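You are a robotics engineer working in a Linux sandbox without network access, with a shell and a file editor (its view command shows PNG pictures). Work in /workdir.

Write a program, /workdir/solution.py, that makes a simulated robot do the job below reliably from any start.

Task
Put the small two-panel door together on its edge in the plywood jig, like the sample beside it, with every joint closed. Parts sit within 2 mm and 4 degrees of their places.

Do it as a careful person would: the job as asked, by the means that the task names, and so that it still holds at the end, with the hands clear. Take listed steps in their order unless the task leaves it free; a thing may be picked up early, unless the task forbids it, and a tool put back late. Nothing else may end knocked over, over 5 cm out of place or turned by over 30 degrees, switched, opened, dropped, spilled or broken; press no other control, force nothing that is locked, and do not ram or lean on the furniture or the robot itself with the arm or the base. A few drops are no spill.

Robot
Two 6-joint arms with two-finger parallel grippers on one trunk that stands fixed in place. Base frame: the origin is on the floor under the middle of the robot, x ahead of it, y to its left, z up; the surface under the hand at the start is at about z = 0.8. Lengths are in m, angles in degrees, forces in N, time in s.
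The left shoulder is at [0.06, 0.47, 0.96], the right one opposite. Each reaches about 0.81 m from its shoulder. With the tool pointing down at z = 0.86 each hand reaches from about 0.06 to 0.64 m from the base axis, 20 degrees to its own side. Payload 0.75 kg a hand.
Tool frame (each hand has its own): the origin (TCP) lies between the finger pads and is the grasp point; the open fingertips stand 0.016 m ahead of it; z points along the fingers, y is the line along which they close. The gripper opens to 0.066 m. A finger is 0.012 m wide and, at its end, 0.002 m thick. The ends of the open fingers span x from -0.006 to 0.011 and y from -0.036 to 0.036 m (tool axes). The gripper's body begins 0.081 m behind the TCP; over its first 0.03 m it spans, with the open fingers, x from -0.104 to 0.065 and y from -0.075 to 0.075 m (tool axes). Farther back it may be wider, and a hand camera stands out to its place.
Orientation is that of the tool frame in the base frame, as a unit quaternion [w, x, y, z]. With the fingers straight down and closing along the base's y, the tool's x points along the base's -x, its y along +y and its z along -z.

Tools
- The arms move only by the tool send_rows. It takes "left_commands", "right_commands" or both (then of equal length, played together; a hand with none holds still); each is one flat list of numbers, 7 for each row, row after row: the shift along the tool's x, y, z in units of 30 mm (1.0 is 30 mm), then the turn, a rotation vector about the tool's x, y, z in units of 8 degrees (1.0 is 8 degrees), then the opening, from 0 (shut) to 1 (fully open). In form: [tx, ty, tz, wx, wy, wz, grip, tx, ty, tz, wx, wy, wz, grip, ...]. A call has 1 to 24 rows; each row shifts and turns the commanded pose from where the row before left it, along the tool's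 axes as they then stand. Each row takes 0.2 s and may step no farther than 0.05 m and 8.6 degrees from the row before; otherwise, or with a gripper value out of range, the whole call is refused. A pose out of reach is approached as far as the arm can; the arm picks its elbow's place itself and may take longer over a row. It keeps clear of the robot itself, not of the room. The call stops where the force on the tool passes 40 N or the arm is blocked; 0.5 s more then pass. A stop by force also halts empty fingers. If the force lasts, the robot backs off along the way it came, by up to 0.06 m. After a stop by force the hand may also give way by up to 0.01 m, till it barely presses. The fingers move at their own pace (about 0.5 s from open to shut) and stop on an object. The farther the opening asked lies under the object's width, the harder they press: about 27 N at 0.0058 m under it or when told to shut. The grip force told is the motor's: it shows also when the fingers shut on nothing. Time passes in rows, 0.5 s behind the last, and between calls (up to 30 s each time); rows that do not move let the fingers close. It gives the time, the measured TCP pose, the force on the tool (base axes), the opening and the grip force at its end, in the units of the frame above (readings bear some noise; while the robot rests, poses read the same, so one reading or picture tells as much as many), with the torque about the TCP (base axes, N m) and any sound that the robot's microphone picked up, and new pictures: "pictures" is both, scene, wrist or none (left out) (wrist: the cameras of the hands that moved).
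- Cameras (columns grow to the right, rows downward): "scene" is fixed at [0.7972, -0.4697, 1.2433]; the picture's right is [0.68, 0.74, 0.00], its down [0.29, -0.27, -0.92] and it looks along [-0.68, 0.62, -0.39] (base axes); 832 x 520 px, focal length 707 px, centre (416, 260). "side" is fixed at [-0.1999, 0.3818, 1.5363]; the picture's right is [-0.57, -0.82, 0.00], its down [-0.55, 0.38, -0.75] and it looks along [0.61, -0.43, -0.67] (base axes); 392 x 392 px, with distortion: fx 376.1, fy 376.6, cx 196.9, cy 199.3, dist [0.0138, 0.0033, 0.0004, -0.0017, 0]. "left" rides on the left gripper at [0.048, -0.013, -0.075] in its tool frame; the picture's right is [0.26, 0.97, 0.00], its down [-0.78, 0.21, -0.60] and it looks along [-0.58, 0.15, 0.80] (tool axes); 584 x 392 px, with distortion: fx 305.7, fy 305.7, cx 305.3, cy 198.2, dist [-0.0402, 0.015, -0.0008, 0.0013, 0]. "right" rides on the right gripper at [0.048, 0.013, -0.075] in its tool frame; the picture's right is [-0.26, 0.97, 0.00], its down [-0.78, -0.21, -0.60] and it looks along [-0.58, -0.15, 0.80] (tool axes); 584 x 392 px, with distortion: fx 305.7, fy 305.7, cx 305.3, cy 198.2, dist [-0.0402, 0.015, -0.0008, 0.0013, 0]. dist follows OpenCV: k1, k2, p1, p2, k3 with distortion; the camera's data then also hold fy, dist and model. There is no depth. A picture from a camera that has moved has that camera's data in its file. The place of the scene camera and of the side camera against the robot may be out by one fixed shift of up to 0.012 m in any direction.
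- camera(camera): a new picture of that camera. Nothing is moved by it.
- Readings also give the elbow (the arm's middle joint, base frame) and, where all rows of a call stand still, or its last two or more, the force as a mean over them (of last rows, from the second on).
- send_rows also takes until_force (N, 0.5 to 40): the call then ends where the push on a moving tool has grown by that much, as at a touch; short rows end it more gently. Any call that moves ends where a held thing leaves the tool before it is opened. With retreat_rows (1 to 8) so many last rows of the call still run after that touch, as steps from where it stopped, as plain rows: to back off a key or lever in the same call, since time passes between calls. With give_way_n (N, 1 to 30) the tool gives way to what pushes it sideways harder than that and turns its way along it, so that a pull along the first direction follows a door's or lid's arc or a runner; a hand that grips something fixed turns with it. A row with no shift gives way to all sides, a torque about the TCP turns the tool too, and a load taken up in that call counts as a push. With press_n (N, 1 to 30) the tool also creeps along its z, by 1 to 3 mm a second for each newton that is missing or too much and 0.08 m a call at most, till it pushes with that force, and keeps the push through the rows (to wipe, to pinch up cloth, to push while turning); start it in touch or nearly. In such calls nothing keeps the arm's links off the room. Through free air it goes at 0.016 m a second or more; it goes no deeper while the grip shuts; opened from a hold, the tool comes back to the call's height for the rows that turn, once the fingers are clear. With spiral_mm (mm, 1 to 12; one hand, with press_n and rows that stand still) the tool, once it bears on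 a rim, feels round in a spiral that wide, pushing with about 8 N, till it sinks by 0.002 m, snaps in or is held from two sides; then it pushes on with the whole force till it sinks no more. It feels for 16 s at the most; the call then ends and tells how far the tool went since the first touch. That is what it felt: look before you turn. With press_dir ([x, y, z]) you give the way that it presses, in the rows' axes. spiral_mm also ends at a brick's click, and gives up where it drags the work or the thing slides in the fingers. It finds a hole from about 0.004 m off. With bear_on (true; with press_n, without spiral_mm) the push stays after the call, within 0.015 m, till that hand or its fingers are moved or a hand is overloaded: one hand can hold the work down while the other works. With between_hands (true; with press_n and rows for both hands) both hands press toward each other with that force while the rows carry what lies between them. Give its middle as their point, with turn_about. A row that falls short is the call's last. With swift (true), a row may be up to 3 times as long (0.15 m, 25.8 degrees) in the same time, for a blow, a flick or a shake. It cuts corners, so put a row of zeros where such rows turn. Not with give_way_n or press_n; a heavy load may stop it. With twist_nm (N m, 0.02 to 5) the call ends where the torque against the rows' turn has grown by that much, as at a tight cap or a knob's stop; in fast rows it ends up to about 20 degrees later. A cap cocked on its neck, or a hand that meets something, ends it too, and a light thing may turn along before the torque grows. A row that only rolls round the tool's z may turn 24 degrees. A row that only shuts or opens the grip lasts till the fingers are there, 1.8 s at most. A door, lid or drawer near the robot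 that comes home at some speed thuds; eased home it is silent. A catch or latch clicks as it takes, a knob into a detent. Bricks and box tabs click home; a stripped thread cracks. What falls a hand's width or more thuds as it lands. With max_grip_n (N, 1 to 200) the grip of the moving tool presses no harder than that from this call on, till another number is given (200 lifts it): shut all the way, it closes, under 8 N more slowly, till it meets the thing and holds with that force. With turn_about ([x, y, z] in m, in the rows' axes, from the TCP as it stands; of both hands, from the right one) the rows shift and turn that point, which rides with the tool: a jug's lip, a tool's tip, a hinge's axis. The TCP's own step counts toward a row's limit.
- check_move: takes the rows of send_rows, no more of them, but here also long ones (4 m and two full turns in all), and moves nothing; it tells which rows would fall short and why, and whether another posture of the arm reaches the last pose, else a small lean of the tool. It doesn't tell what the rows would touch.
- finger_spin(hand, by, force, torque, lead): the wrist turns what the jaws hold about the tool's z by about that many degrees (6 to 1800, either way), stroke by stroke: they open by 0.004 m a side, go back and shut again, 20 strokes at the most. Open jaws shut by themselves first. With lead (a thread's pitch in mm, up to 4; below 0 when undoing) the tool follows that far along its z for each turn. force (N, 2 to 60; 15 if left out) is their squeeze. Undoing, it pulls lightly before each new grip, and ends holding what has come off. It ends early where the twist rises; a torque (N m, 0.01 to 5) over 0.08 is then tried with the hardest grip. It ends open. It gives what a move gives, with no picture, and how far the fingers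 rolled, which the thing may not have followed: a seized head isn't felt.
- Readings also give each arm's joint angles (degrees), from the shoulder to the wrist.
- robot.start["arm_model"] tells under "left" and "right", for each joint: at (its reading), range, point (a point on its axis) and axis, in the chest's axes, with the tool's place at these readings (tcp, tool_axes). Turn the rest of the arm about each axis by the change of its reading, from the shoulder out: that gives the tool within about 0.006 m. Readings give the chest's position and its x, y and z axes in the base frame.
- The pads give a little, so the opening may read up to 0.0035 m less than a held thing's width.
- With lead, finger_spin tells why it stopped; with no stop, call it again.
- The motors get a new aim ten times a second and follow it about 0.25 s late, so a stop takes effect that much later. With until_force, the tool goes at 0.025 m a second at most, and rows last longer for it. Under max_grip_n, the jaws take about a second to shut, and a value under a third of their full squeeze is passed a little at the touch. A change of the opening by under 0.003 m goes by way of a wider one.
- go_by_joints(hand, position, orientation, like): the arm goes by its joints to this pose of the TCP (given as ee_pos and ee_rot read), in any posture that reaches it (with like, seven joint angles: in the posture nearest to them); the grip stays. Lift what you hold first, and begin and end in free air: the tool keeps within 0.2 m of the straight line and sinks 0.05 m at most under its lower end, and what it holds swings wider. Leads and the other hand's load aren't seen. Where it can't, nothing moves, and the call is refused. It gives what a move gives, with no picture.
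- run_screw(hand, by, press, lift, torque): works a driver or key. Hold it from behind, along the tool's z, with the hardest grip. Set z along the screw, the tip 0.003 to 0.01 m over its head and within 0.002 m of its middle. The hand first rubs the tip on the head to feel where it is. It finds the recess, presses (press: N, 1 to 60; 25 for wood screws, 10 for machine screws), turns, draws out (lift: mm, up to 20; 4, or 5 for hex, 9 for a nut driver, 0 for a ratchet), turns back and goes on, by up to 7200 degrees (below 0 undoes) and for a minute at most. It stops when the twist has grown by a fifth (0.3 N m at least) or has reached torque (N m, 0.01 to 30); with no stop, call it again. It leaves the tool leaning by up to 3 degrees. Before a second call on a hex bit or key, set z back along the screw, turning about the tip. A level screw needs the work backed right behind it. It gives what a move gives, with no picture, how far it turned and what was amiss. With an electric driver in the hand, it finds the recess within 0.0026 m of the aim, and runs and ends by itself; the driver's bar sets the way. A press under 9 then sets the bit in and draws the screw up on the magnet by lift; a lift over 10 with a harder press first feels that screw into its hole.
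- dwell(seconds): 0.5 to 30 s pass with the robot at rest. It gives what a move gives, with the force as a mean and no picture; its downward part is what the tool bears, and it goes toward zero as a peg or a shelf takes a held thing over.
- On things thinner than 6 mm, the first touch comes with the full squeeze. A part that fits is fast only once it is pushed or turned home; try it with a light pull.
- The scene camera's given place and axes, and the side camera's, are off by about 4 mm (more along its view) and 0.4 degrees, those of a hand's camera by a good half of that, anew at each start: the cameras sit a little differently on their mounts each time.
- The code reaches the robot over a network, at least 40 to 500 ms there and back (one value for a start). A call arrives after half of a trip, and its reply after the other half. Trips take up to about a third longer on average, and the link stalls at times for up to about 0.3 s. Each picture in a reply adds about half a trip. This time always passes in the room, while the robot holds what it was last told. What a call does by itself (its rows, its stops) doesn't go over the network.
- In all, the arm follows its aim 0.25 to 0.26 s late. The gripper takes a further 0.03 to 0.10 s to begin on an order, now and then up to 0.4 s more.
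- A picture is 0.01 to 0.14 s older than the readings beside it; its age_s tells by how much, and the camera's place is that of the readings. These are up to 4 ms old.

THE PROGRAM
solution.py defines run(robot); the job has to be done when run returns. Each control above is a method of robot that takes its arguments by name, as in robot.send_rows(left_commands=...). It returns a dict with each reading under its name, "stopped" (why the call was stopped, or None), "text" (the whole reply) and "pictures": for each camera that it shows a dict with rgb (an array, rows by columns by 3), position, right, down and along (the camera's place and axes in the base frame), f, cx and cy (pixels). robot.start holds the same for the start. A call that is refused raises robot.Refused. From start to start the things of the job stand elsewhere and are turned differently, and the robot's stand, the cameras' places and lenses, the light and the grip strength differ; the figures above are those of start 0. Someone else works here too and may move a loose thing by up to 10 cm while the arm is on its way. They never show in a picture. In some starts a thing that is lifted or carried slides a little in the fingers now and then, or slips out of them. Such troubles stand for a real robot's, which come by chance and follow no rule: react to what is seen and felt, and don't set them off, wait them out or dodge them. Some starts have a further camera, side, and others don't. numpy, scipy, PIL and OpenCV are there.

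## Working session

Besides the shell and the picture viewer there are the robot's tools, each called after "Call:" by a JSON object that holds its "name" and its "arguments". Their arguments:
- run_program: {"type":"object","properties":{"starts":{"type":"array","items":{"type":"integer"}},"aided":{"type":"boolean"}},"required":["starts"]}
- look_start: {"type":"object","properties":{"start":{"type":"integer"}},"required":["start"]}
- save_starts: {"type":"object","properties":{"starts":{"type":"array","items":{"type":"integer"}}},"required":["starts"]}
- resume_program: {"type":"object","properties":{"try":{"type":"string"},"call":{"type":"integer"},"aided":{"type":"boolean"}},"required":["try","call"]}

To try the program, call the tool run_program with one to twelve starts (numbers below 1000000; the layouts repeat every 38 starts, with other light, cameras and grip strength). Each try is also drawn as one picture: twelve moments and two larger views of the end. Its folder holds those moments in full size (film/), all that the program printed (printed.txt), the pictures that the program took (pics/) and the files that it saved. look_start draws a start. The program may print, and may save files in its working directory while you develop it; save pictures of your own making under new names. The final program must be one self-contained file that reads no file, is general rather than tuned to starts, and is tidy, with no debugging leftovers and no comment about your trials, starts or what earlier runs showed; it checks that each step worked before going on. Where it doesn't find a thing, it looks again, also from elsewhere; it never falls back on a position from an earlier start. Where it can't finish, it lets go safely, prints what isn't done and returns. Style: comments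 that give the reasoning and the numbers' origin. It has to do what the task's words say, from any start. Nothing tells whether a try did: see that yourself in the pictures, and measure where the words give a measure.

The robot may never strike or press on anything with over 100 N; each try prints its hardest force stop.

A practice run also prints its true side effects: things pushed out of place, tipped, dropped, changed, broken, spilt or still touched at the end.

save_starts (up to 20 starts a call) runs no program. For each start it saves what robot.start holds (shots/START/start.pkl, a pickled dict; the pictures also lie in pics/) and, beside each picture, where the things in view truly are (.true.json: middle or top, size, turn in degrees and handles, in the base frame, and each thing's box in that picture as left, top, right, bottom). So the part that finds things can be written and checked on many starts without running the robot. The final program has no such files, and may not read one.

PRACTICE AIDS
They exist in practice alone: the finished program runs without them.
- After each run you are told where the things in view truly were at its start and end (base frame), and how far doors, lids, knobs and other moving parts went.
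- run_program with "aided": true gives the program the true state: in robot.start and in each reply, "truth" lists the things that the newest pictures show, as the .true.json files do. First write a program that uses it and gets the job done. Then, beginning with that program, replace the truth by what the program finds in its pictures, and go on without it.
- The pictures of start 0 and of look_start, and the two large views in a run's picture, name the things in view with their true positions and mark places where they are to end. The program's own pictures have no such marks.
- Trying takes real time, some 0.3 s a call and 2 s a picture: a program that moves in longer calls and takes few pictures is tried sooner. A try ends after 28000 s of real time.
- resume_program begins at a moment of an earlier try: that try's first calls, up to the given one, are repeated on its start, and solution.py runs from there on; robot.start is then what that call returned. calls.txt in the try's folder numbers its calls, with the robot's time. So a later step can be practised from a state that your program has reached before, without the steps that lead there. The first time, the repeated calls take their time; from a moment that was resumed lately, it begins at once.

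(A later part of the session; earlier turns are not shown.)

```bash
cd /workdir; cat src/p5_cell.py src/p6_survey.py
```

```text
# --------------------------------------------------------------------------------------
# The work cell: looking at things and moving among them
# --------------------------------------------------------------------------------------

# In the base frame (mm): the bench top, and the robot's own table, pole and arm bases.
ROOM = np.array([box(3000, 3000, (700, 800)), box((-500, 168), 1500, (700, 834)),
                 box((-200, 0), 140, (700, 2000)),
                 box((-60, 165), (-570, -370), (700, 990)), box((-60, 165), (370, 570), (700, 990))])
# The bench's near edge runs along the jig, this far from its middle.
BENCH_EDGE = 0.2
PARKED = np.array([-10, -25, 95, 0, 100, 0]) * DEG


class Cell:
    def __init__(self, robot):
        self.robot, self.belief, self.rng = robot, Belief(), np.random.default_rng(0)
        self.left, self.right = self.arms = [Arm(robot, self.belief, side) for side in ("left", "right")]
        self.left.mate, self.right.mate = self.right, self.left
        self.scene = Frame(self.belief, camera_pose(robot.start["pictures"]["scene"]), spread(8, 0.5))
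        self.cameras = {"scene": self.scene, **{arm.side: arm.camera for arm in self.arms}}
        self.fixtures, self.parts, self.lost, self.around = [], [], [], []
        self.spare = itertools.cycle([Frame(self.belief, np.eye(4), spread(0, 0)) for _ in range(20)])

    @property
    def furniture(self):
        """The room, and then what stands round the station and is known against the jig."""
        return [(ROOM, np.eye(4))] + [(boxes, self.fixtures[0].T) for boxes in self.around]

    def keep(self, camera):
        """A frame that stays where the camera is now."""
        frame = next(self.spare)
        frame.put(np.eye(4), spread(0, 0), camera)
        frame.attach(None)
        return frame

    def lose(self, part):
        self.parts.remove(part)
        self.lost.append(part)
        part.put(np.eye(4), spread(0, 0))
        part.shape = part.kind = part.blank
        part.snug, part.grooves = False, np.zeros(2)

    def solids(self, *left_out):
        """What may hide a part from view."""
        things = [thing for thing in self.fixtures + self.parts if thing not in left_out]
        return [thing.solid for thing in things] + self.furniture[1:2]

    def obstacles(self, *left_out):
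        things = [thing for thing in self.fixtures + self.parts if thing not in left_out]
        return self.furniture + [(thing.shape.bulk, thing.T) for thing in things]

    @contextlib.contextmanager
    def keeping_off(self, boxes):
        """Plans as if these boxes, given in the jig's axes, were in the way."""
        self.around.append(boxes)
        try:
            yield
        finally:
            self.around.pop()

    @contextlib.contextmanager
    def without(self, gone):
        """Plans as if these parts were out of the way."""
        parts, self.parts = self.parts, [part for part in self.parts if part not in gone]
        try:
            yield
        finally:
            self.parts = parts

    def inland(self, X):
        """How far the points X are from the bench's near edge."""
        return BENCH_EDGE - apply(inverse(self.fixtures[0].T), X)[..., 1]

    def view(self, name, picture):
        robot = grown([solid for arm in self.arms for solid in arm.solids()], 3 * MM)
        return View(picture, self.cameras[name], robot)

    def snapshot(self, name):
        return self.view(name, self.robot.camera(camera=name)["pictures"][name])

    def match(self, frame, pairs, least, fewest=20):
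        """Fits the pairs, searching over the frame's pose. Keeps a fit that finds enough edges."""
        saved = self.belief.save()
        share, count = fit(self.belief, pairs, self.solids, search(frame, pairs, self.solids(), self.rng))
        if share < least or count < fewest:
            self.belief.restore(saved)
        return share * (count >= fewest)

    def track(self, part, views, modes, or_colour=False):
        """Finds a part again that may have moved by these modes, or by several times as much.

        With `or_colour`, a part whose edges are unclear is taken to be there if its colour is.
        """
        dark = part.shape.wood == "walnut"
        # A wider search has to do clearly better, the more so where it could hide faint edges
        # in a neighbour. A panel seen edge-on is no ground for one.
        lead = 0.12 if part.snug else 0.08 if dark else 0.03
        facing = max(abs(unit(view.T[:3, 3] - part.T[:3, 3]) @ part.T[:3, 1]) for view in views)
        saved, best, shares = self.belief.save(), None, []
        for size in (1,) if dark and facing < 0.45 else (1, 3, 6):
            part.fade(1, modes * size)
            shares.append(self.match(part, [(view, part) for view in views], 0))
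            if best is None or shares[-1] > best[0] + lead:
                best = shares[-1], self.belief.save()
            self.belief.restore(saved)
            if best[0] > min(1 - lead, 0.92 if dark else 0.85):
                break
        self.belief.restore(best[1])
        trace("track", part, shares, best[0] > part.shape.least, self.coloured(part, views))
        # Shade and glare take some of the colour; what stands in a slot has the benefit of that doubt.
        colour = 0.55 if part.snug else 0.85
        if best[0] > part.shape.least or (or_colour and best[0] > 0.55 and self.coloured(part, views) > colour):
            return True
        self.belief.restore(saved)
        if not or_colour:
            return False
        part.fade(1, modes)
        # Maple has clear edges; where under half of them show, the colour is another part's.
        return (dark or not 0 < shares[0] < 0.5) and self.coloured(part, views) > colour

    def coloured(self, part, views, unseen=1.0):
        """The share of the part's place that has its wood's colour; `unseen` if little is in sight."""
        X = apply(part.T, part.shape.core)
        odds = np.concatenate([view.colour_odds(part.shape.wood)[view.pixel(view.project(X))[1]]
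                               [view.sees(X, self.solids(part))] for view in views])
        return np.mean(odds > -0.7) if len(odds) > 8 else unseen

    def still_there(self, part, views):
        """Checks on a part that no hand holds. In a slot it can hardly do more than lean."""
        if not part.snug:
            return self.track(part, views, spread(1, 1))
        along = part.T[:3, 0] * 0.6 * DEG
        lean = np.r_[np.cross(along, (part.T[2, 3] - BENCH) * EZ), along]
        return self.track(part, views, np.r_[np.diag(spread(0.3, 0.2)), [lean]], or_colour=True)

    def locate(self, arm, view, least):
        """Places a hand's camera by the fixtures in its picture.

        A search may end on a half-right fit, so a poor one is run again. If many edges are in
        sight and none fit, the arm's offsets have been learnt wrongly, and are learnt anew.
        """
        saved = kept = self.belief.save()
        best, pairs = 0, [(view, thing) for thing in self.fixtures]
        for doubt, fewest, needed in ((0, 20, least), (0, 100, least), (0.25, 100, 0.85), (0.6, 100, 0.85)):
            if best <= (0 if doubt else 0.9):
                self.belief.restore(saved)
                arm.distrust(doubt)
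                share = self.match(arm.camera, pairs, 0, fewest)
                if share > max(best, needed):
                    best, kept = share, self.belief.save()
                    trace("RELEARNT" if doubt else "located", arm.side, doubt, fewest, share)
        self.belief.restore(kept)

    def views(self, reply, least=0.65):
        views = {name: self.view(name, reply["pictures"][name]) for name in self.cameras if name in reply["pictures"]}
        for arm in self.arms:
            if arm.side in views:
                self.locate(arm, views[arm.side], least)
        return list(views.values())

    def look(self, *arms, pictures="both"):
        """Pictures come with a row of standing still, and so with readings of the same moment."""
        still = {arm.side + "_commands": [0] * 6 + [min(1, arm.opened / OPEN)] for arm in arms}
        reply = self.robot.send_rows(**still, pictures=pictures)
        for arm in self.arms:
            arm.read(reply)
        return self.views(reply)

    def route(self, arm, goal, margin):
        """A clear way to the joint readings `goal`, by random trees grown from both its ends."""
        obstacles = self.obstacles(arm.load) + arm.mate.solids()
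        points, ends, rng = arm.points(), np.array([arm.q, goal]), self.rng
        at_ends = arm.clearance(ends, points, obstacles)

        def over_bench(Q):
            return self.inland((arm.pose_at(Q) @ arm.load.local)[:, :3, 3])

        def clear(a, b):
            Q = np.linspace(a, b, int(np.abs(b - a).sum() / (4 * DEG)) + 2)
            # Near its ends the way may be as tight as they are.
            growth = np.abs(Q[:, None] - ends).max(-1) * 0.1 * strict ** 2
            needed = np.minimum(margin * strict, (at_ends - MM + growth).min(1))
            if arm.load and over_bench(Q).min() < min(40 * MM, *over_bench(ends) - 5 * MM):
                return False
            return all((arm.clearance(Q[k], points, obstacles) > needed[k]).all()
                       for k in (slice(2, None, 5), slice(None)))

        trees = [[[end]] for end in ends]
        for n, strict in enumerate(np.linspace(1, 0.4, 900)):
            tree, way = trees[n % 2], trees[n % 2][rng.integers(len(trees[n % 2]))]
            # Steps lead mostly up or back from the work: of the tool as it is, or of the joints.
            T, size = arm.pose_at(way[-1]), rng.random() * (n > 0)
            if rng.random() < 0.6:
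                q = arm.reading_for(backed(moved(T, size * rng.normal((0, 0, 0.1), 0.04)), size * rng.uniform(0, 0.08)))
            else:
                q = way[-1] + size * rng.normal([0, -25, 5, 0, 5, 0], [12, 15, 20, 25, 20, 25]) * DEG
            if n and (leeway(q) < 0 or not clear(way[-1], q)):
                continue
            tree.append(way + [q] if n else way)
            other = min(trees[1 - n % 2], key=lambda way: np.abs(way[-1] - q).sum() * rng.uniform(1, 2))
            if clear(tree[-1][-1], other[-1]):
                path = (tree[-1] + other[::-1])[::1 - 2 * (n % 2)]
                for k in range(len(path) - 2, 0, -1):
                    if clear(path[k - 1], path[k + 1]):
                        del path[k]
                return path[1:]
        return None

    def travel(self, arm, goal, margin=25 * MM, pictures=None):
        path = self.route(arm, goal, margin)
        if path is None:
            raise Setback(f"the {arm.side} arm has no clear way")
        return arm.follow(path, pictures=pictures)

    def park(self, arm):
        if np.abs(arm.q - PARKED * arm.signs).max() > 5 * DEG:
            arm.opening = 0 if arm.load else OPEN
            self.travel(arm, PARKED * arm.signs)

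    def viewpoints(self, arm, target, near, far, margin):
        """Clear, reachable joint readings at which the hand's camera has the target in sight."""
        toward = unit(self.rng.normal(size=(8000, 3)))
        toward[:, 2] = -np.abs(toward[:, 2])
        right = unit(np.cross(toward, self.rng.normal(size=toward.shape)))
        # The fingers hide the lower half of the picture, so the target goes above its middle.
        R = np.stack([right, np.cross(toward, right), toward], -1) @ rot(-11 * DEG * EX)
        eye = target - toward * self.rng.uniform(near, far, (len(R), 1))
        Q = arm.reading_for(pose(R, eye) @ inverse(arm.camera.local))
        Q = Q[(leeway(Q) > 3 * DEG) & (np.abs(Q[:, 3]) < 100 * DEG)][:500]
        return Q[arm.clearance(Q, gripper_points(OPEN), self.obstacles() + arm.mate.solids()) > margin]


# --------------------------------------------------------------------------------------
# Finding the fixtures, and looking the bench over
# --------------------------------------------------------------------------------------

# The work station in the jig's axes (x along the jig, to the robot's left; y towards the
# robot). The racks and the sample are fixed to it; where it stands is found at every start.
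STATION = [("jig", JIG, np.eye(4)),
           ("panel rack", PANEL_RACK, pose(p=(0.25, 0.09, 0))),
           ("rail rack", RAIL_RACK, pose(rot(90 * DEG * EZ), (-0.235, 0.045, 0))),
           ("sample", SAMPLE, pose(p=(0.3, -0.045, 0)))]
# Other work lies round it: a wrapped board, a slat, and drawers and frames behind them.
OTHER_WORK = np.array([box((-231, 415), (-600, -102), (0, 31)), box((-785, -245), (-200, -120), (0, 34)),
                       box(2000, (-600, -235), (0, 150))])
# No loose part stands higher than a rail on end.
LOOSE_ROOM = np.array([box((-700, 450), (-250, 400), (-300, 140))])


def find_station(cell, view):
    """Tries the station's outline all over the bench within the arms' reach."""
    jig = cell.fixtures[0]
    best, steps = np.array([0.45, 0, 90 * DEG]), np.array([6 * MM, 6 * MM, 3 * DEG])
    for counts, blur in (((30, 45, 3), 5), ((4, 4, 4), 2)):
        jig.put(pose(rot(best[2] * EZ), (*best[:2], BENCH)), np.array([0.015, 0.015, 0, 0, 0, 1.5 * DEG]))
        edges = [(thing, apply(thing.local if thing.parent else np.eye(4), thing.shape.points),
                  *view.outline(thing.shape, thing.T, cell.solids(), 18, whole=True)) for thing in cell.fixtures]
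        local = np.concatenate([points[k] for _, points, k, *_ in edges])
        bins = direction_bin(np.concatenate([entry[-1] for entry in edges]))
        grid = best + steps * np.array(list(itertools.product(*[range(-n, n + 1) for n in counts])))
        scores = []
        for tries in np.array_split(grid, len(grid) // 500):
            T = pose(rot(tries[:, 2:] * EZ), np.c_[tries[:, :2], np.full(len(tries), BENCH)])
            seen, near = view.nearness(view.project(apply(T, local)), bins, blur)
            scores.append(np.where(seen, near, 0.3).sum(1))
        best, steps = grid[np.concatenate(scores).argmax()], steps / 3
    jig.local = pose(rot(best[2] * EZ), (*best[:2], BENCH))
    return cell.match(view.camera, [(view, thing) for thing in cell.fixtures], 0.7) >= 0.7


def set_up(cell):
    flat = np.array([MM, MM, 0.2 * MM, 0, 0, 0.3 * DEG])
    for name, shape, T in STATION:
        thing = Thing(cell.belief, name, shape, T, flat)
        thing.parent = cell.fixtures[0] if cell.fixtures else None
        cell.fixtures.append(thing)
    if not find_station(cell, cell.view("scene", cell.robot.start["pictures"]["scene"])):
        # The hands may hide it; they go up and back, which needs no map, and look for it too.
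        for arm in cell.arms:
            arm.follow([PARKED * arm.signs])
        if not any(find_station(cell, cell.snapshot(name)) for name in cell.cameras):
            raise Setback("the jig is not to be seen")
    cell.around.append(OTHER_WORK)


def survey(cell, plan):
    """Takes a picture for each (arm, target) from a new direction, and one of the whole scene.

    Each picture keeps a frame of its own for its camera, which later fits go on refining.
    """
    for arm in cell.arms:
        cell.park(arm)
    views, earlier = [], {arm: [arm.q] for arm in cell.arms}
    with cell.keeping_off(LOOSE_ROOM):
        for arm, target in plan:
            cell.park(arm.mate)
            Q = cell.viewpoints(arm, target, 0.26, 0.36, 30 * MM)
            if not len(Q):
                continue
            toward = unit(target - (arm.pose_at(Q) @ arm.camera.local)[:, :3, 3])
            others = unit(target - np.array([view.T[:3, 3] for view in views] + [cell.scene.T[:3, 3]]))
            # New directions tell shapes apart, and new postures the joints' offsets.
            worth = np.arccos((toward @ others.T).max(1)).clip(0, 0.6) - 0.5 * toward[:, 2] \
                + 0.25 * np.linalg.norm(Q[:, None] - earlier[arm], axis=-1).min(1).clip(0, 1.3) \
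                - 0.08 * np.abs(Q - arm.q).max(1)
            view, = cell.views(cell.travel(arm, Q[worth.argmax()], pictures="wrist"), 0.55)
            earlier[arm].append(arm.q)
            view.camera = cell.keep(view.camera)
            views.append(view)
        cell.park(arm)
    return views + [cell.snapshot("scene")]


def targets(cell, left, right):
    """A survey's plan from places for each hand, in the jig's axes and in millimetres."""
    return [(arm, apply(cell.fixtures[0].T, np.array([place]) * MM)[0])
            for arm, places in zip(cell.arms, (left, right)) for place in places]


def whole_bench(cell):
    """All the places where parts usually lie, each hand from the jig on; then far-off known parts."""
    plan = targets(cell, [(60, 20, 20), (130, 70, 20), (100, 0, 20), (0, 90, 20)],
                   [(-60, 40, 20), (-20, 80, 20), (-190, 70, 20), (-280, 80, 20), (-300, 40, 20)])
    far = [part.T[:3, 3] for part in cell.parts
           if min(np.linalg.norm(part.T[:3, 3] - target) for _, target in plan) > 0.15]
    return plan + [(cell.left if target[1] > 0 else cell.right, target) for target in far[:3]]


def outskirts(cell):
    """Where a part may have been moved or fallen to: all round the usual places."""
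    return targets(cell, [(260, 150, 20), (80, 190, 20), (130, -70, 20), (-20, -70, 20)],
                   [(-130, -70, 20), (-120, 190, 20), (-330, 170, 20), (-420, 30, 20)])


def round_the_door(cell):
    return targets(cell, [(50, 0, 110)], [(-50, 0, 110)])
```

```bash
cd /workdir; cat src/p7_detect.py src/p4_arm.py
```

```text
# --------------------------------------------------------------------------------------
# Finding loose parts in whatever pose they lie
# --------------------------------------------------------------------------------------

VOXEL = 4 * MM


class Evidence:
    """What a set of views says about the places that known things neither fill nor hide."""

    def __init__(self, cell, views, wood):
        self.views, solids = views, cell.solids()
        self.depths = []
        for view in views:
            grid = np.stack(np.meshgrid(*[np.arange(1.5, n + 2, 4) for n in view.size]), -1)
            self.depths.append(cast(view.T[:3, 3], view.rays(grid), solids)[0].reshape(grid.shape[:2]))
        # The hull: voxels that have the wood's colour from every side.
        self.low = np.array([0.17, cell.fixtures[0].T[1, 3] - 0.56, BENCH - VOXEL / 2])
        self.hull = np.full((130, 240, 38), -4, np.float32)
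        k = np.argwhere(self.hull[1:-1, 1:-1, 1:-1]) + 1
        odds = np.zeros(len(k))
        for n, view in enumerate(views):
            X = self.low + k * VOXEL
            seen, index = self.sight(n, X, view.project(X))
            odds += seen * view.colour_odds(wood)[index]
            k, odds = k[odds > -1.9 - 0.5 * n], odds[odds > -1.9 - 0.5 * n]
        free = distance(self.low + k * VOXEL, solids + cell.furniture[:1], VOXEL) > -MM
        self.hull[tuple(k[free].T)] = odds[free]

    def sight(self, n, X, u):
        view = self.views[n]
        seen, index = view.pixel(u)
        ahead = X @ view.T[:3, 2] - view.T[:3, 3] @ view.T[:3, 2]
        return seen & (ahead > 0.03) & (ahead < self.depths[n][index[0] // 4, index[1] // 4] + 3 * MM), index

    def filled(self, shape, T):
        """How far the shape at the poses T lies within the hull: 0 for wholly, else below."""
        k = np.clip((apply(T, shape.core) - self.low) / VOXEL + 0.5, 0, np.subtract(self.hull.shape, 1)).astype(int)
        return np.clip(self.hull[k[..., 0], k[..., 1], k[..., 2]] - 0.8, -3, 0).mean(-1)

    def edges(self, shape, T, blur):
        """How much nearer to like-running edges than by chance the shape's outline lies."""
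        points, along, faces = shape.frame
        X, score = apply(T, points), np.zeros(len(T))
        ahead = X + along @ np.swapaxes(T[:, :3, :3], 1, 2) * MM
        for n, view in enumerate(self.views):
            if not view.pixel(view.project(X[::20]))[0].any():
                continue
            eye = apply(inverse(T), view.T[None, :3, 3])
            facing = [eye[:, 0] @ face.T > (points * face).sum(1) for face in faces]
            u = view.project(X)
            near = view.nearness(u, direction_bin((view.project(ahead) - u)[..., ::-1] * [1, -1]), blur)[1]
            # Edges between two lit faces of the same wood are faint, so they count half.
            weight = (facing[0] ^ facing[1]) + 0.5 * (facing[0] & facing[1])
            score += (self.sight(n, X, u)[0] * weight * (near - 0.3)).sum(1)
        return score / len(points)

    def candidates(self, shape, rng):
        """Random poses in the hull, improved by annealing; the best of each cluster."""
        k = np.argwhere(self.hull > 0.9)
        if not len(k):
            return []
        # Parts lie on a face, or lean; any other pose is reached from those.
        count = 30000
        faces = CUBE[rng.integers(len(CUBE), size=count)]
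        lean = rng.uniform(0, 50 * DEG, (count, 1)) * (rng.random((count, 1)) < 0.5)
        T = pose(rot(rng.uniform(0, 2 * np.pi, (count, 1)) * EZ) @ rot(lean * EX) @ faces,
                 self.low + (k[rng.integers(len(k), size=count)] + rng.uniform(-0.5, 0.5, (count, 3))) * VOXEL)
        sunk = apply(T, shape.corners)[..., 2].min(1) - BENCH
        T[:, 2, 3] -= np.where(sunk < 12 * MM, sunk, 0)
        T = T[np.argsort(-self.filled(shape, T))[:1500]]

        def worth(T, blur):
            return self.edges(shape, T, blur) + 1.5 * self.filled(shape, T)

        turn = 1 / np.sqrt((shape.half ** 2).sum() - shape.half ** 2)
        for keep, size, blur in ((300, 5, 5), (150, 4, 4), (80, 3, 3), (40, 2, 2.2), (16, 1.2, 1.6)):
            score = worth(T, blur)
            best = spaced(T, score, shape, keep, 2.5 * size * MM)
            T, score = T[best], score[best]
            for _ in range(5):
                # Steps along and about the part's own axes, a few of them at a time.
                steps = rng.normal(size=(400 // keep + 1, len(T), 6)) * np.r_[1, 1, 1, turn] * size * MM
                steps *= rng.random(steps.shape) < 0.45
                tries = np.r_[T[None], T @ nudge(np.eye(4), steps)]
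                scores = np.r_[score, worth(tries[1:].reshape(-1, 4, 4), blur)].reshape(-1, len(T))
                T, score = tries[scores.argmax(0), np.arange(len(T))], scores.max(0)
        return T[spaced(T, score, shape, 8, 8 * MM)]


def spaced(T, score, shape, count, apart):
    """The best poses that differ by more than `apart`, and crowd no place with all of them."""
    axes = T[:, :3, :3] * np.sqrt(shape.half)
    marks = np.c_[T[:, :3, 3], (axes @ np.swapaxes(axes, 1, 2)).reshape(-1, 9)]
    score, chosen = score.copy(), []
    while len(chosen) < count and np.isfinite(score.max()):
        chosen.append(score.argmax())
        score[np.linalg.norm(marks - marks[chosen[-1]], axis=1) < apart] = -np.inf
        score[np.linalg.norm(marks[:, :3] - marks[chosen[-1], :3], axis=1) < 40 * MM] -= 2 / count
    return chosen


def confirm(cell, part, views):
    """Fits a lost part where it has been put on trial, and keeps it there if the views bear that out.

    Wrong poses can borrow the edges of other things; they then lack the colour, lie in those
    things, or float. No loose part has its lowest corner higher than a stile in the jig.
    """
    saved = cell.belief.save()
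    cell.parts.append(part)
    share = cell.match(part, [(view, part) for view in views], 0)
    colour = cell.coloured(part, views, unseen=0)
    lowest = apply(part.T, part.shape.corners)[:, 2].min() - BENCH
    trace("candidate", part.name, share, colour, part.T[:3, 3] * 1000, lowest * 1000, distance(apply(part.T, part.shape.core), cell.solids(part)).min() * 1000, part.snug)
    if share > part.shape.least - 0.1 * (colour > 0.95) and colour > 0.8 \
            and (part.snug or -4 * MM < lowest < 50 * MM) \
            and distance(apply(part.T, part.shape.core), cell.solids(part)).min() > -MM:
        cell.lost.remove(part)
    else:
        cell.belief.restore(saved)
        cell.parts.remove(part)
        part.snug = False


def find_parts(cell, views):
    """Searches the views for the lost parts."""
    for shape in [STILE_BLANK, RAIL_BLANK, PANEL] * 3:
        if any(part.blank is shape for part in cell.lost):
            for T in Evidence(cell, views, shape.wood).candidates(shape, cell.rng):
                part = next((part for part in cell.lost if part.blank is shape), None)
                if part and distance(apply(T, shape.core), cell.solids()).min() > -3 * MM:
                    part.put(T, spread(2, 2))
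                    confirm(cell, part, views)


def groove_marks(part, side):
    """Points along the middle of one of the part's two narrow sides, and along both its flanks."""
    across, along = (EZ, EX) if part.blank is STILE_BLANK else (EX, EZ)
    half = part.shape.bulk[0, 1]
    line = side * across * (half + 0.2 * MM) + np.linspace(-0.85, 0.85, 15)[:, None] * along * half
    return line + np.array([0, 6, -6])[:, None, None] * MM * EY


def weigh_grooves(cell, part, views):
    """Adds to the log odds of a groove in each of the part's two narrow sides.

    From a width of 3 px on, a groove shows under 0.9 times as bright as its flanks. In the
    shade of a narrow gap it doesn't, so a side that faces something tells little. It may be
    as black as the robot; so whether it is in sight is told by its flanks' colour.
    """
    for (n, side), view in itertools.product(enumerate((1, -1)), views if part.blank is not PANEL else ()):
        X = apply(part.T, groove_marks(part, side))
        u = np.float32(view.project(X))
        light, warmth = (cv2.remap(image, u, None, cv2.INTER_LINEAR) for image in (view.light, view.warmth))
        seen = (warmth[1:] > 0.52).all(0) & in_sight(view.T[:3, 3], X, cell.solids() + view.robot_solids).all(0)
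        if seen.sum() >= 4:
            width = np.abs((u[1] - u[2]) @ (unit(u[0, -1] - u[0, 0])[::-1] * [1, -1]))[seen].mean() / 2
            ratio = np.median((light[0] / (light[1:].min(0) + 1))[seen])
            before = X[0, seen] + unit(X[0].mean(0) - part.T[:3, 3]) * 10 * MM
            room = (distance(before, cell.obstacles(part)[1:]) > 5 * MM).mean()
            trace("groove", part, side, view.name, float(width), float(ratio), room, seen.sum())
            odds = np.clip((0.9 - ratio) * 25, -0.5 - 2 * room, 3) * np.clip(0.8 * (width - 2.5), 0, 2) * (ratio < 1.3)
            part.grooves[n] = np.clip(part.grooves[n] + odds, -8, 8)


def sort_parts(cell):
    """Gives stiles and rails their likeliest kinds, with the groove on their plus side.

    Of the three rails one has two grooves, which may settle what the others are.
    """
    parts = [part for part in cell.parts + cell.lost if part.blank is not PANEL]
    crossness = np.array([np.exp(-np.logaddexp(*-part.grooves)) * (part.blank is RAIL_BLANK) for part in parts])
    for part, cross in zip(parts, crossness / crossness.sum()):
        if part in cell.lost:
            continue
        if part.grooves[1] > part.grooves[0]:
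            part.local = part.local @ pose(rot(np.pi * (EX if part.blank is STILE_BLANK else EZ)))
            part.grooves = part.grooves[::-1]
        part.kind = STILE if part.blank is STILE_BLANK else \
            CROSS_RAIL if part is parts[crossness.argmax()] else END_RAIL
        chance = cross if part.kind is CROSS_RAIL else (1 - cross) / (1 + np.exp(-np.ptp(part.grooves)))
        part.shape = part.kind if chance > 0.99 else part.blank


# --------------------------------------------------------------------------------------
# One arm: where it truly is, and how to get it to a pose in spite of its friction
# --------------------------------------------------------------------------------------

# Fitted to how far the readings trail their commands: each joint's sag in degrees per metre
# of lever of upper arm, forearm and hand, and its friction with no load on it.
SAG = np.array([[0, 0, 0], [2.8, 1.7, 0.7], [0, 1.1, 0.3], [0, 0, 1.2], [0, 0, 1.1], [0, 0, 0]]) * DEG
FRICTION = np.array([0.22, 0.26, 0.21, 0.17, 0.15, 0.16]) * DEG


def sag(q):
    elbow, wrist, tool, axes = links(q)
    return (np.cross(SAG @ [elbow, wrist - elbow, tool[:3, 3] - wrist], -EZ) * axes).sum(1)


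def rows_between(a, b):
    """Joint angles from a to b in rows of at most 48 mm and 8.4 degrees."""
    step = (step_to(forward(a), forward(b)) / spread(48, 8.4)).reshape(2, 3)
    if np.linalg.norm(step, axis=1).max() < 1:
        return [b]
    return rows_between(a, (a + b) / 2) + rows_between((a + b) / 2, b)


class Arm:
    """The readings miss the true pose by offsets of the base, the joints and the camera's mount.

    The filter learns those from the pictures. What then remains (about 0.25 mm and 0.07
    degrees) is the `tool` frame's own error, which is drawn anew as the arm moves on.
    """

    def __init__(self, robot, belief, side):
        self.robot, self.side, start = robot, side, robot.start
        self.signs = np.array([1, 1, 1, 1, 1, 1] if side == "right" else [-1, 1, 1, -1, 1, -1])
        self.nominal = pose(p=np.add(start["chest position"], start["arm_model"][side]["point"][1]))
        self.base = Frame(belief, self.nominal, spread(0, 0))
        self.joints = Joints(belief, np.eye(4), spread(0, 0), self.base)
        self.tool = Frame(belief, np.eye(4), spread(0, 0), self.joints)
        self.read(start)
        mount = inverse(self.nominal @ forward(self.q)) @ camera_pose(start["pictures"][side])
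        self.camera = Frame(belief, mount, spread(0, 0), self.tool)
        self.distrust(1)
        self.opening = self.opened = self.width = OPEN
        self.load = self.mate = None
        # The commanded pose's error, each joint's bias, and factors on its sag and friction.
        self.trim = np.zeros(24)
        self.doubt = np.diag(np.r_[np.zeros(6), np.full(6, 0.1 * DEG), np.full(12, 0.25)] ** 2)
        self.guess_aim(spread(3, 0.4))

    @property
    def q(self):
        return self.joints.q

    @property
    def T(self):
        return self.tool.T

    def distrust(self, share):
        """Adds that share of how far off the base, the joints and the mount may be at a start."""
        self.base.fade(1, share * np.r_[10 * MM, 6 * MM, 6 * MM, np.full(3, 0.6 * DEG)])
        self.joints.fade(1, share * np.array([1, 1, 1, 2.5, 2.5, 2]) * DEG)
        self.camera.fade(1, share * spread(4, 0.3))

    def read(self, reply):
        """The joint readings come in steps of 0.1 degrees; the pose reading refines them."""
        q = np.delete(reply[self.side + "_joint angles"], 2) * self.signs * DEG
        turn = Rotation.from_quat(np.roll(reply[self.side + "_ee_rot"], -1)).as_matrix()
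        miss = step_to(self.nominal @ forward(q), pose(turn, reply[self.side + "_ee_pos"]))
        J = jacobian(q)
        q = q + J.T @ np.linalg.solve(J @ J.T + np.diag(spread(0.12, 0.08) / (0.035 * DEG)) ** 2, miss)
        self.gap = reply[self.side + "_finger_gap"]
        if (q != self.q).any():
            keep = 0.85 * np.exp(-np.abs(q - self.q).max() / (30 * DEG))
            self.tool.fade(keep, spread(0.25, 0.07) * np.sqrt(1 - keep ** 2))
            self.tool.local = nudge(np.eye(4), keep * step_to(np.eye(4), self.tool.local))
            self.joints.q = q
            self.joints.correct(0)

    def pose_at(self, q):
        return self.base.T @ forward(q + self.joints.offsets)

    def reading_for(self, T):
        """The joint readings at which the tool truly is at T."""
        return joints_for(inverse(self.base.T) @ T @ inverse(self.tool.local)) - self.joints.offsets

    def solids(self, q=None):
        """The gripper, and the upper arm and forearm as square bars."""
        q = self.q if q is None else q
        solids = [(gripper_boxes(self.gap), self.pose_at(q))]
        elbow, wrist, _, axes = links(q + self.joints.offsets)
        for a, b in ((0 * elbow, elbow), (elbow, wrist)):
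            along, r = unit(b - a), LINK_RADIUS
            bar = np.array([[[-r, -r, -r], [np.linalg.norm(b - a) + r, r, r]]])
            solids.append((bar, self.base.T @ pose(np.c_[along, axes[1], np.cross(along, axes[1])], a)))
        return solids

    def points(self):
        """The outline of the gripper and of what it holds, in tool axes."""
        if self.load is None:
            return gripper_points(min(self.opened, self.opening))
        return np.r_[gripper_points(self.gap), apply(self.load.local, self.load.shape.skin)]

    def clearance(self, Q, points, obstacles):
        """For joint readings Q: how far the forearm and these points of the tool keep off."""
        elbow, wrist, tool, _ = links(Q + self.joints.offsets)
        limb = elbow[..., None, :] + np.linspace(0, 1, 8)[:, None] * (wrist - elbow)[..., None, :]
        return np.minimum(distance(apply(self.base.T @ tool, points), obstacles).min(-1),
                          distance(apply(self.base.T, limb), obstacles, 0.1).min(-1) - LINK_RADIUS)

    def guess_aim(self, sigma):
        """Rows start from the commanded pose, which no reading gives; so it is learnt too."""
        self.aim, self.anchor = self.q - 0.7 * sag(self.q), forward(self.q)[:3, 3]
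        self.trim[:6] = self.doubt[:6] = self.doubt[:, :6] = 0
        self.doubt[:6, :6] = np.diag(sigma ** 2)

    def command(self, q, way=0):
        """The command that brings the joints to q going that way, and how `trim` enters it."""
        load = sag(q)
        drag = way * (FRICTION + 0.55 * np.abs(load))
        rigid = np.linalg.solve(jacobian(q), np.r_[lever(forward(q)[:3, 3] - self.anchor), np.eye(6)[3:]])
        terms = np.c_[rigid, np.eye(6), np.diag(load), np.diag(drag)]
        return q - load + drag + terms @ self.trim, terms

    def send(self, aims, pictures=None):
        """Commands these joint angles. Fingers that are to open wider do so only at the end."""
        path = np.array([row for a, b in zip([self.aim, *aims], aims) for row in rows_between(a, b)])
        openings = np.full(len(path), min(self.opened, self.opening), float)
        openings[-3:] = self.opening
        for k in np.array_split(np.arange(len(path)), (len(path) + 23) // 24):
            T = forward(np.array([self.aim, *path[k]]))
            steps = inverse(T[:-1]) @ T[1:]
            rows = np.c_[steps[:, :3, 3] / (30 * MM),
                         Rotation.from_matrix(steps[:, :3, :3]).as_rotvec() / (8 * DEG),
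                         np.clip(openings[k] / OPEN, 0, 1)]
            options = {"pictures": pictures} if pictures and k[-1] == len(path) - 1 else {}
            try:
                reply = self.robot.send_rows(**{self.side + "_commands": rows.ravel().tolist()}, **options)
            except self.robot.Refused as refusal:
                raise Setback(f"a move of the {self.side} arm was refused ({refusal})") from refusal
            self.read(reply)
            self.mate.read(reply)
            self.aim, self.opened = path[k[-1]], openings[k[-1]]
            if reply["stopped"] or "out of reach" in reply["text"]:
                self.guess_aim(spread(8, 1.5))
                raise Setback(f"the {self.side} arm was stopped ({reply['stopped'] or 'out of reach'})")
        return reply

    def set_fingers(self, opening):
        """Works the fingers, with the arm's command eased to where the arm is."""
        self.opening = opening
        for _ in range(3):
            self.send([self.command(self.q)[0]] * 3)
            if opening == 0 or abs(self.gap - opening) < 3 * MM:
                return
        raise Setback(f"the fingers of the {self.side} hand are hindered")

    def follow(self, path, pace=30 * MM, free=True, pictures=None):
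        """Takes the joints along a path of readings, each command as far ahead as they trail.

        In free air, what the joints miss at the end goes into `trim`. The commands then
        end in the middle of the friction, where the arm stays put instead of creeping.
        """
        path = np.array([self.q, *path])
        fine = np.concatenate([path[:1]] + [np.linspace(a, b, 21)[1:] for a, b in zip(path, path[1:])])
        T = forward(fine)
        steps = [np.linalg.norm(np.diff(T[:, :3, 3], axis=0), axis=1) / pace,
                 np.linalg.norm(np.diff(T[:, :3, :3], axis=0), axis=(1, 2)) / (2 ** 0.5 * 8 * DEG),
                 np.abs(np.diff(fine, axis=0)).max(1) / (10 * DEG)]
        length = np.r_[0, np.cumsum(np.max(steps, 0) + 1e-9)]
        # Rows grow from and shrink to nothing over three rows, so that nothing overshoots.
        count = int(length[-1] + min(2.9, 1 + 2 * length[-1]))
        sizes = np.minimum(3, np.minimum(np.arange(count) + 1, count - np.arange(count)))
        marks = np.cumsum(sizes) / sizes.sum() * length[-1]
        aims, last, way = [], path[0], np.zeros(6)
        for q in np.transpose([np.interp(marks, length, joint) for joint in fine.T]):
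            # A joint that breaks free slips by 0.15 degrees or more, so less isn't asked for.
            going = np.abs(q - last) > 0.1 * DEG
            way, last = np.where(going, np.sign(q - last), way), np.where(going, q, last)
            aim, terms = self.command(q, way)
            aims.append(aim)
        if not free:
            return self.send(aims + [aim], pictures)
        reply = self.send(aims + [aim, aim, self.command(q)[0]], pictures)
        moved_far = np.abs(q - path[0]) > 0.5 * DEG
        self.doubt[6:12, 6:12] += np.diag((0.04 * DEG * moved_far) ** 2)
        noise = np.diag(np.where(moved_far, 0.15 * DEG, np.where(way, 0.3 * DEG, 1)) ** 2)
        gain = self.doubt @ terms.T @ np.linalg.inv(terms @ self.doubt @ terms.T + noise)
        self.trim = self.trim + gain @ np.clip(q - self.q, -2 * DEG, 2 * DEG)
        self.doubt = self.doubt - gain @ terms @ self.doubt
        return reply

    def slide(self, *poses, pace=12 * MM, **options):
        """Goes through these poses along straight lines."""
        shares = np.linspace(0, 1, 7)[1:, None]
        Q = self.reading_for(np.concatenate([nudge(a, shares * step_to(a, b))
                                             for a, b in zip((self.T, *poses), poses)]))
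        if leeway(Q).min() < -6 * DEG or np.abs(np.diff([self.q, *Q], axis=0)).max() > 25 * DEG:
            raise Setback(f"the {self.side} arm cannot go straight there")
        return self.follow(Q, pace, **options)
```

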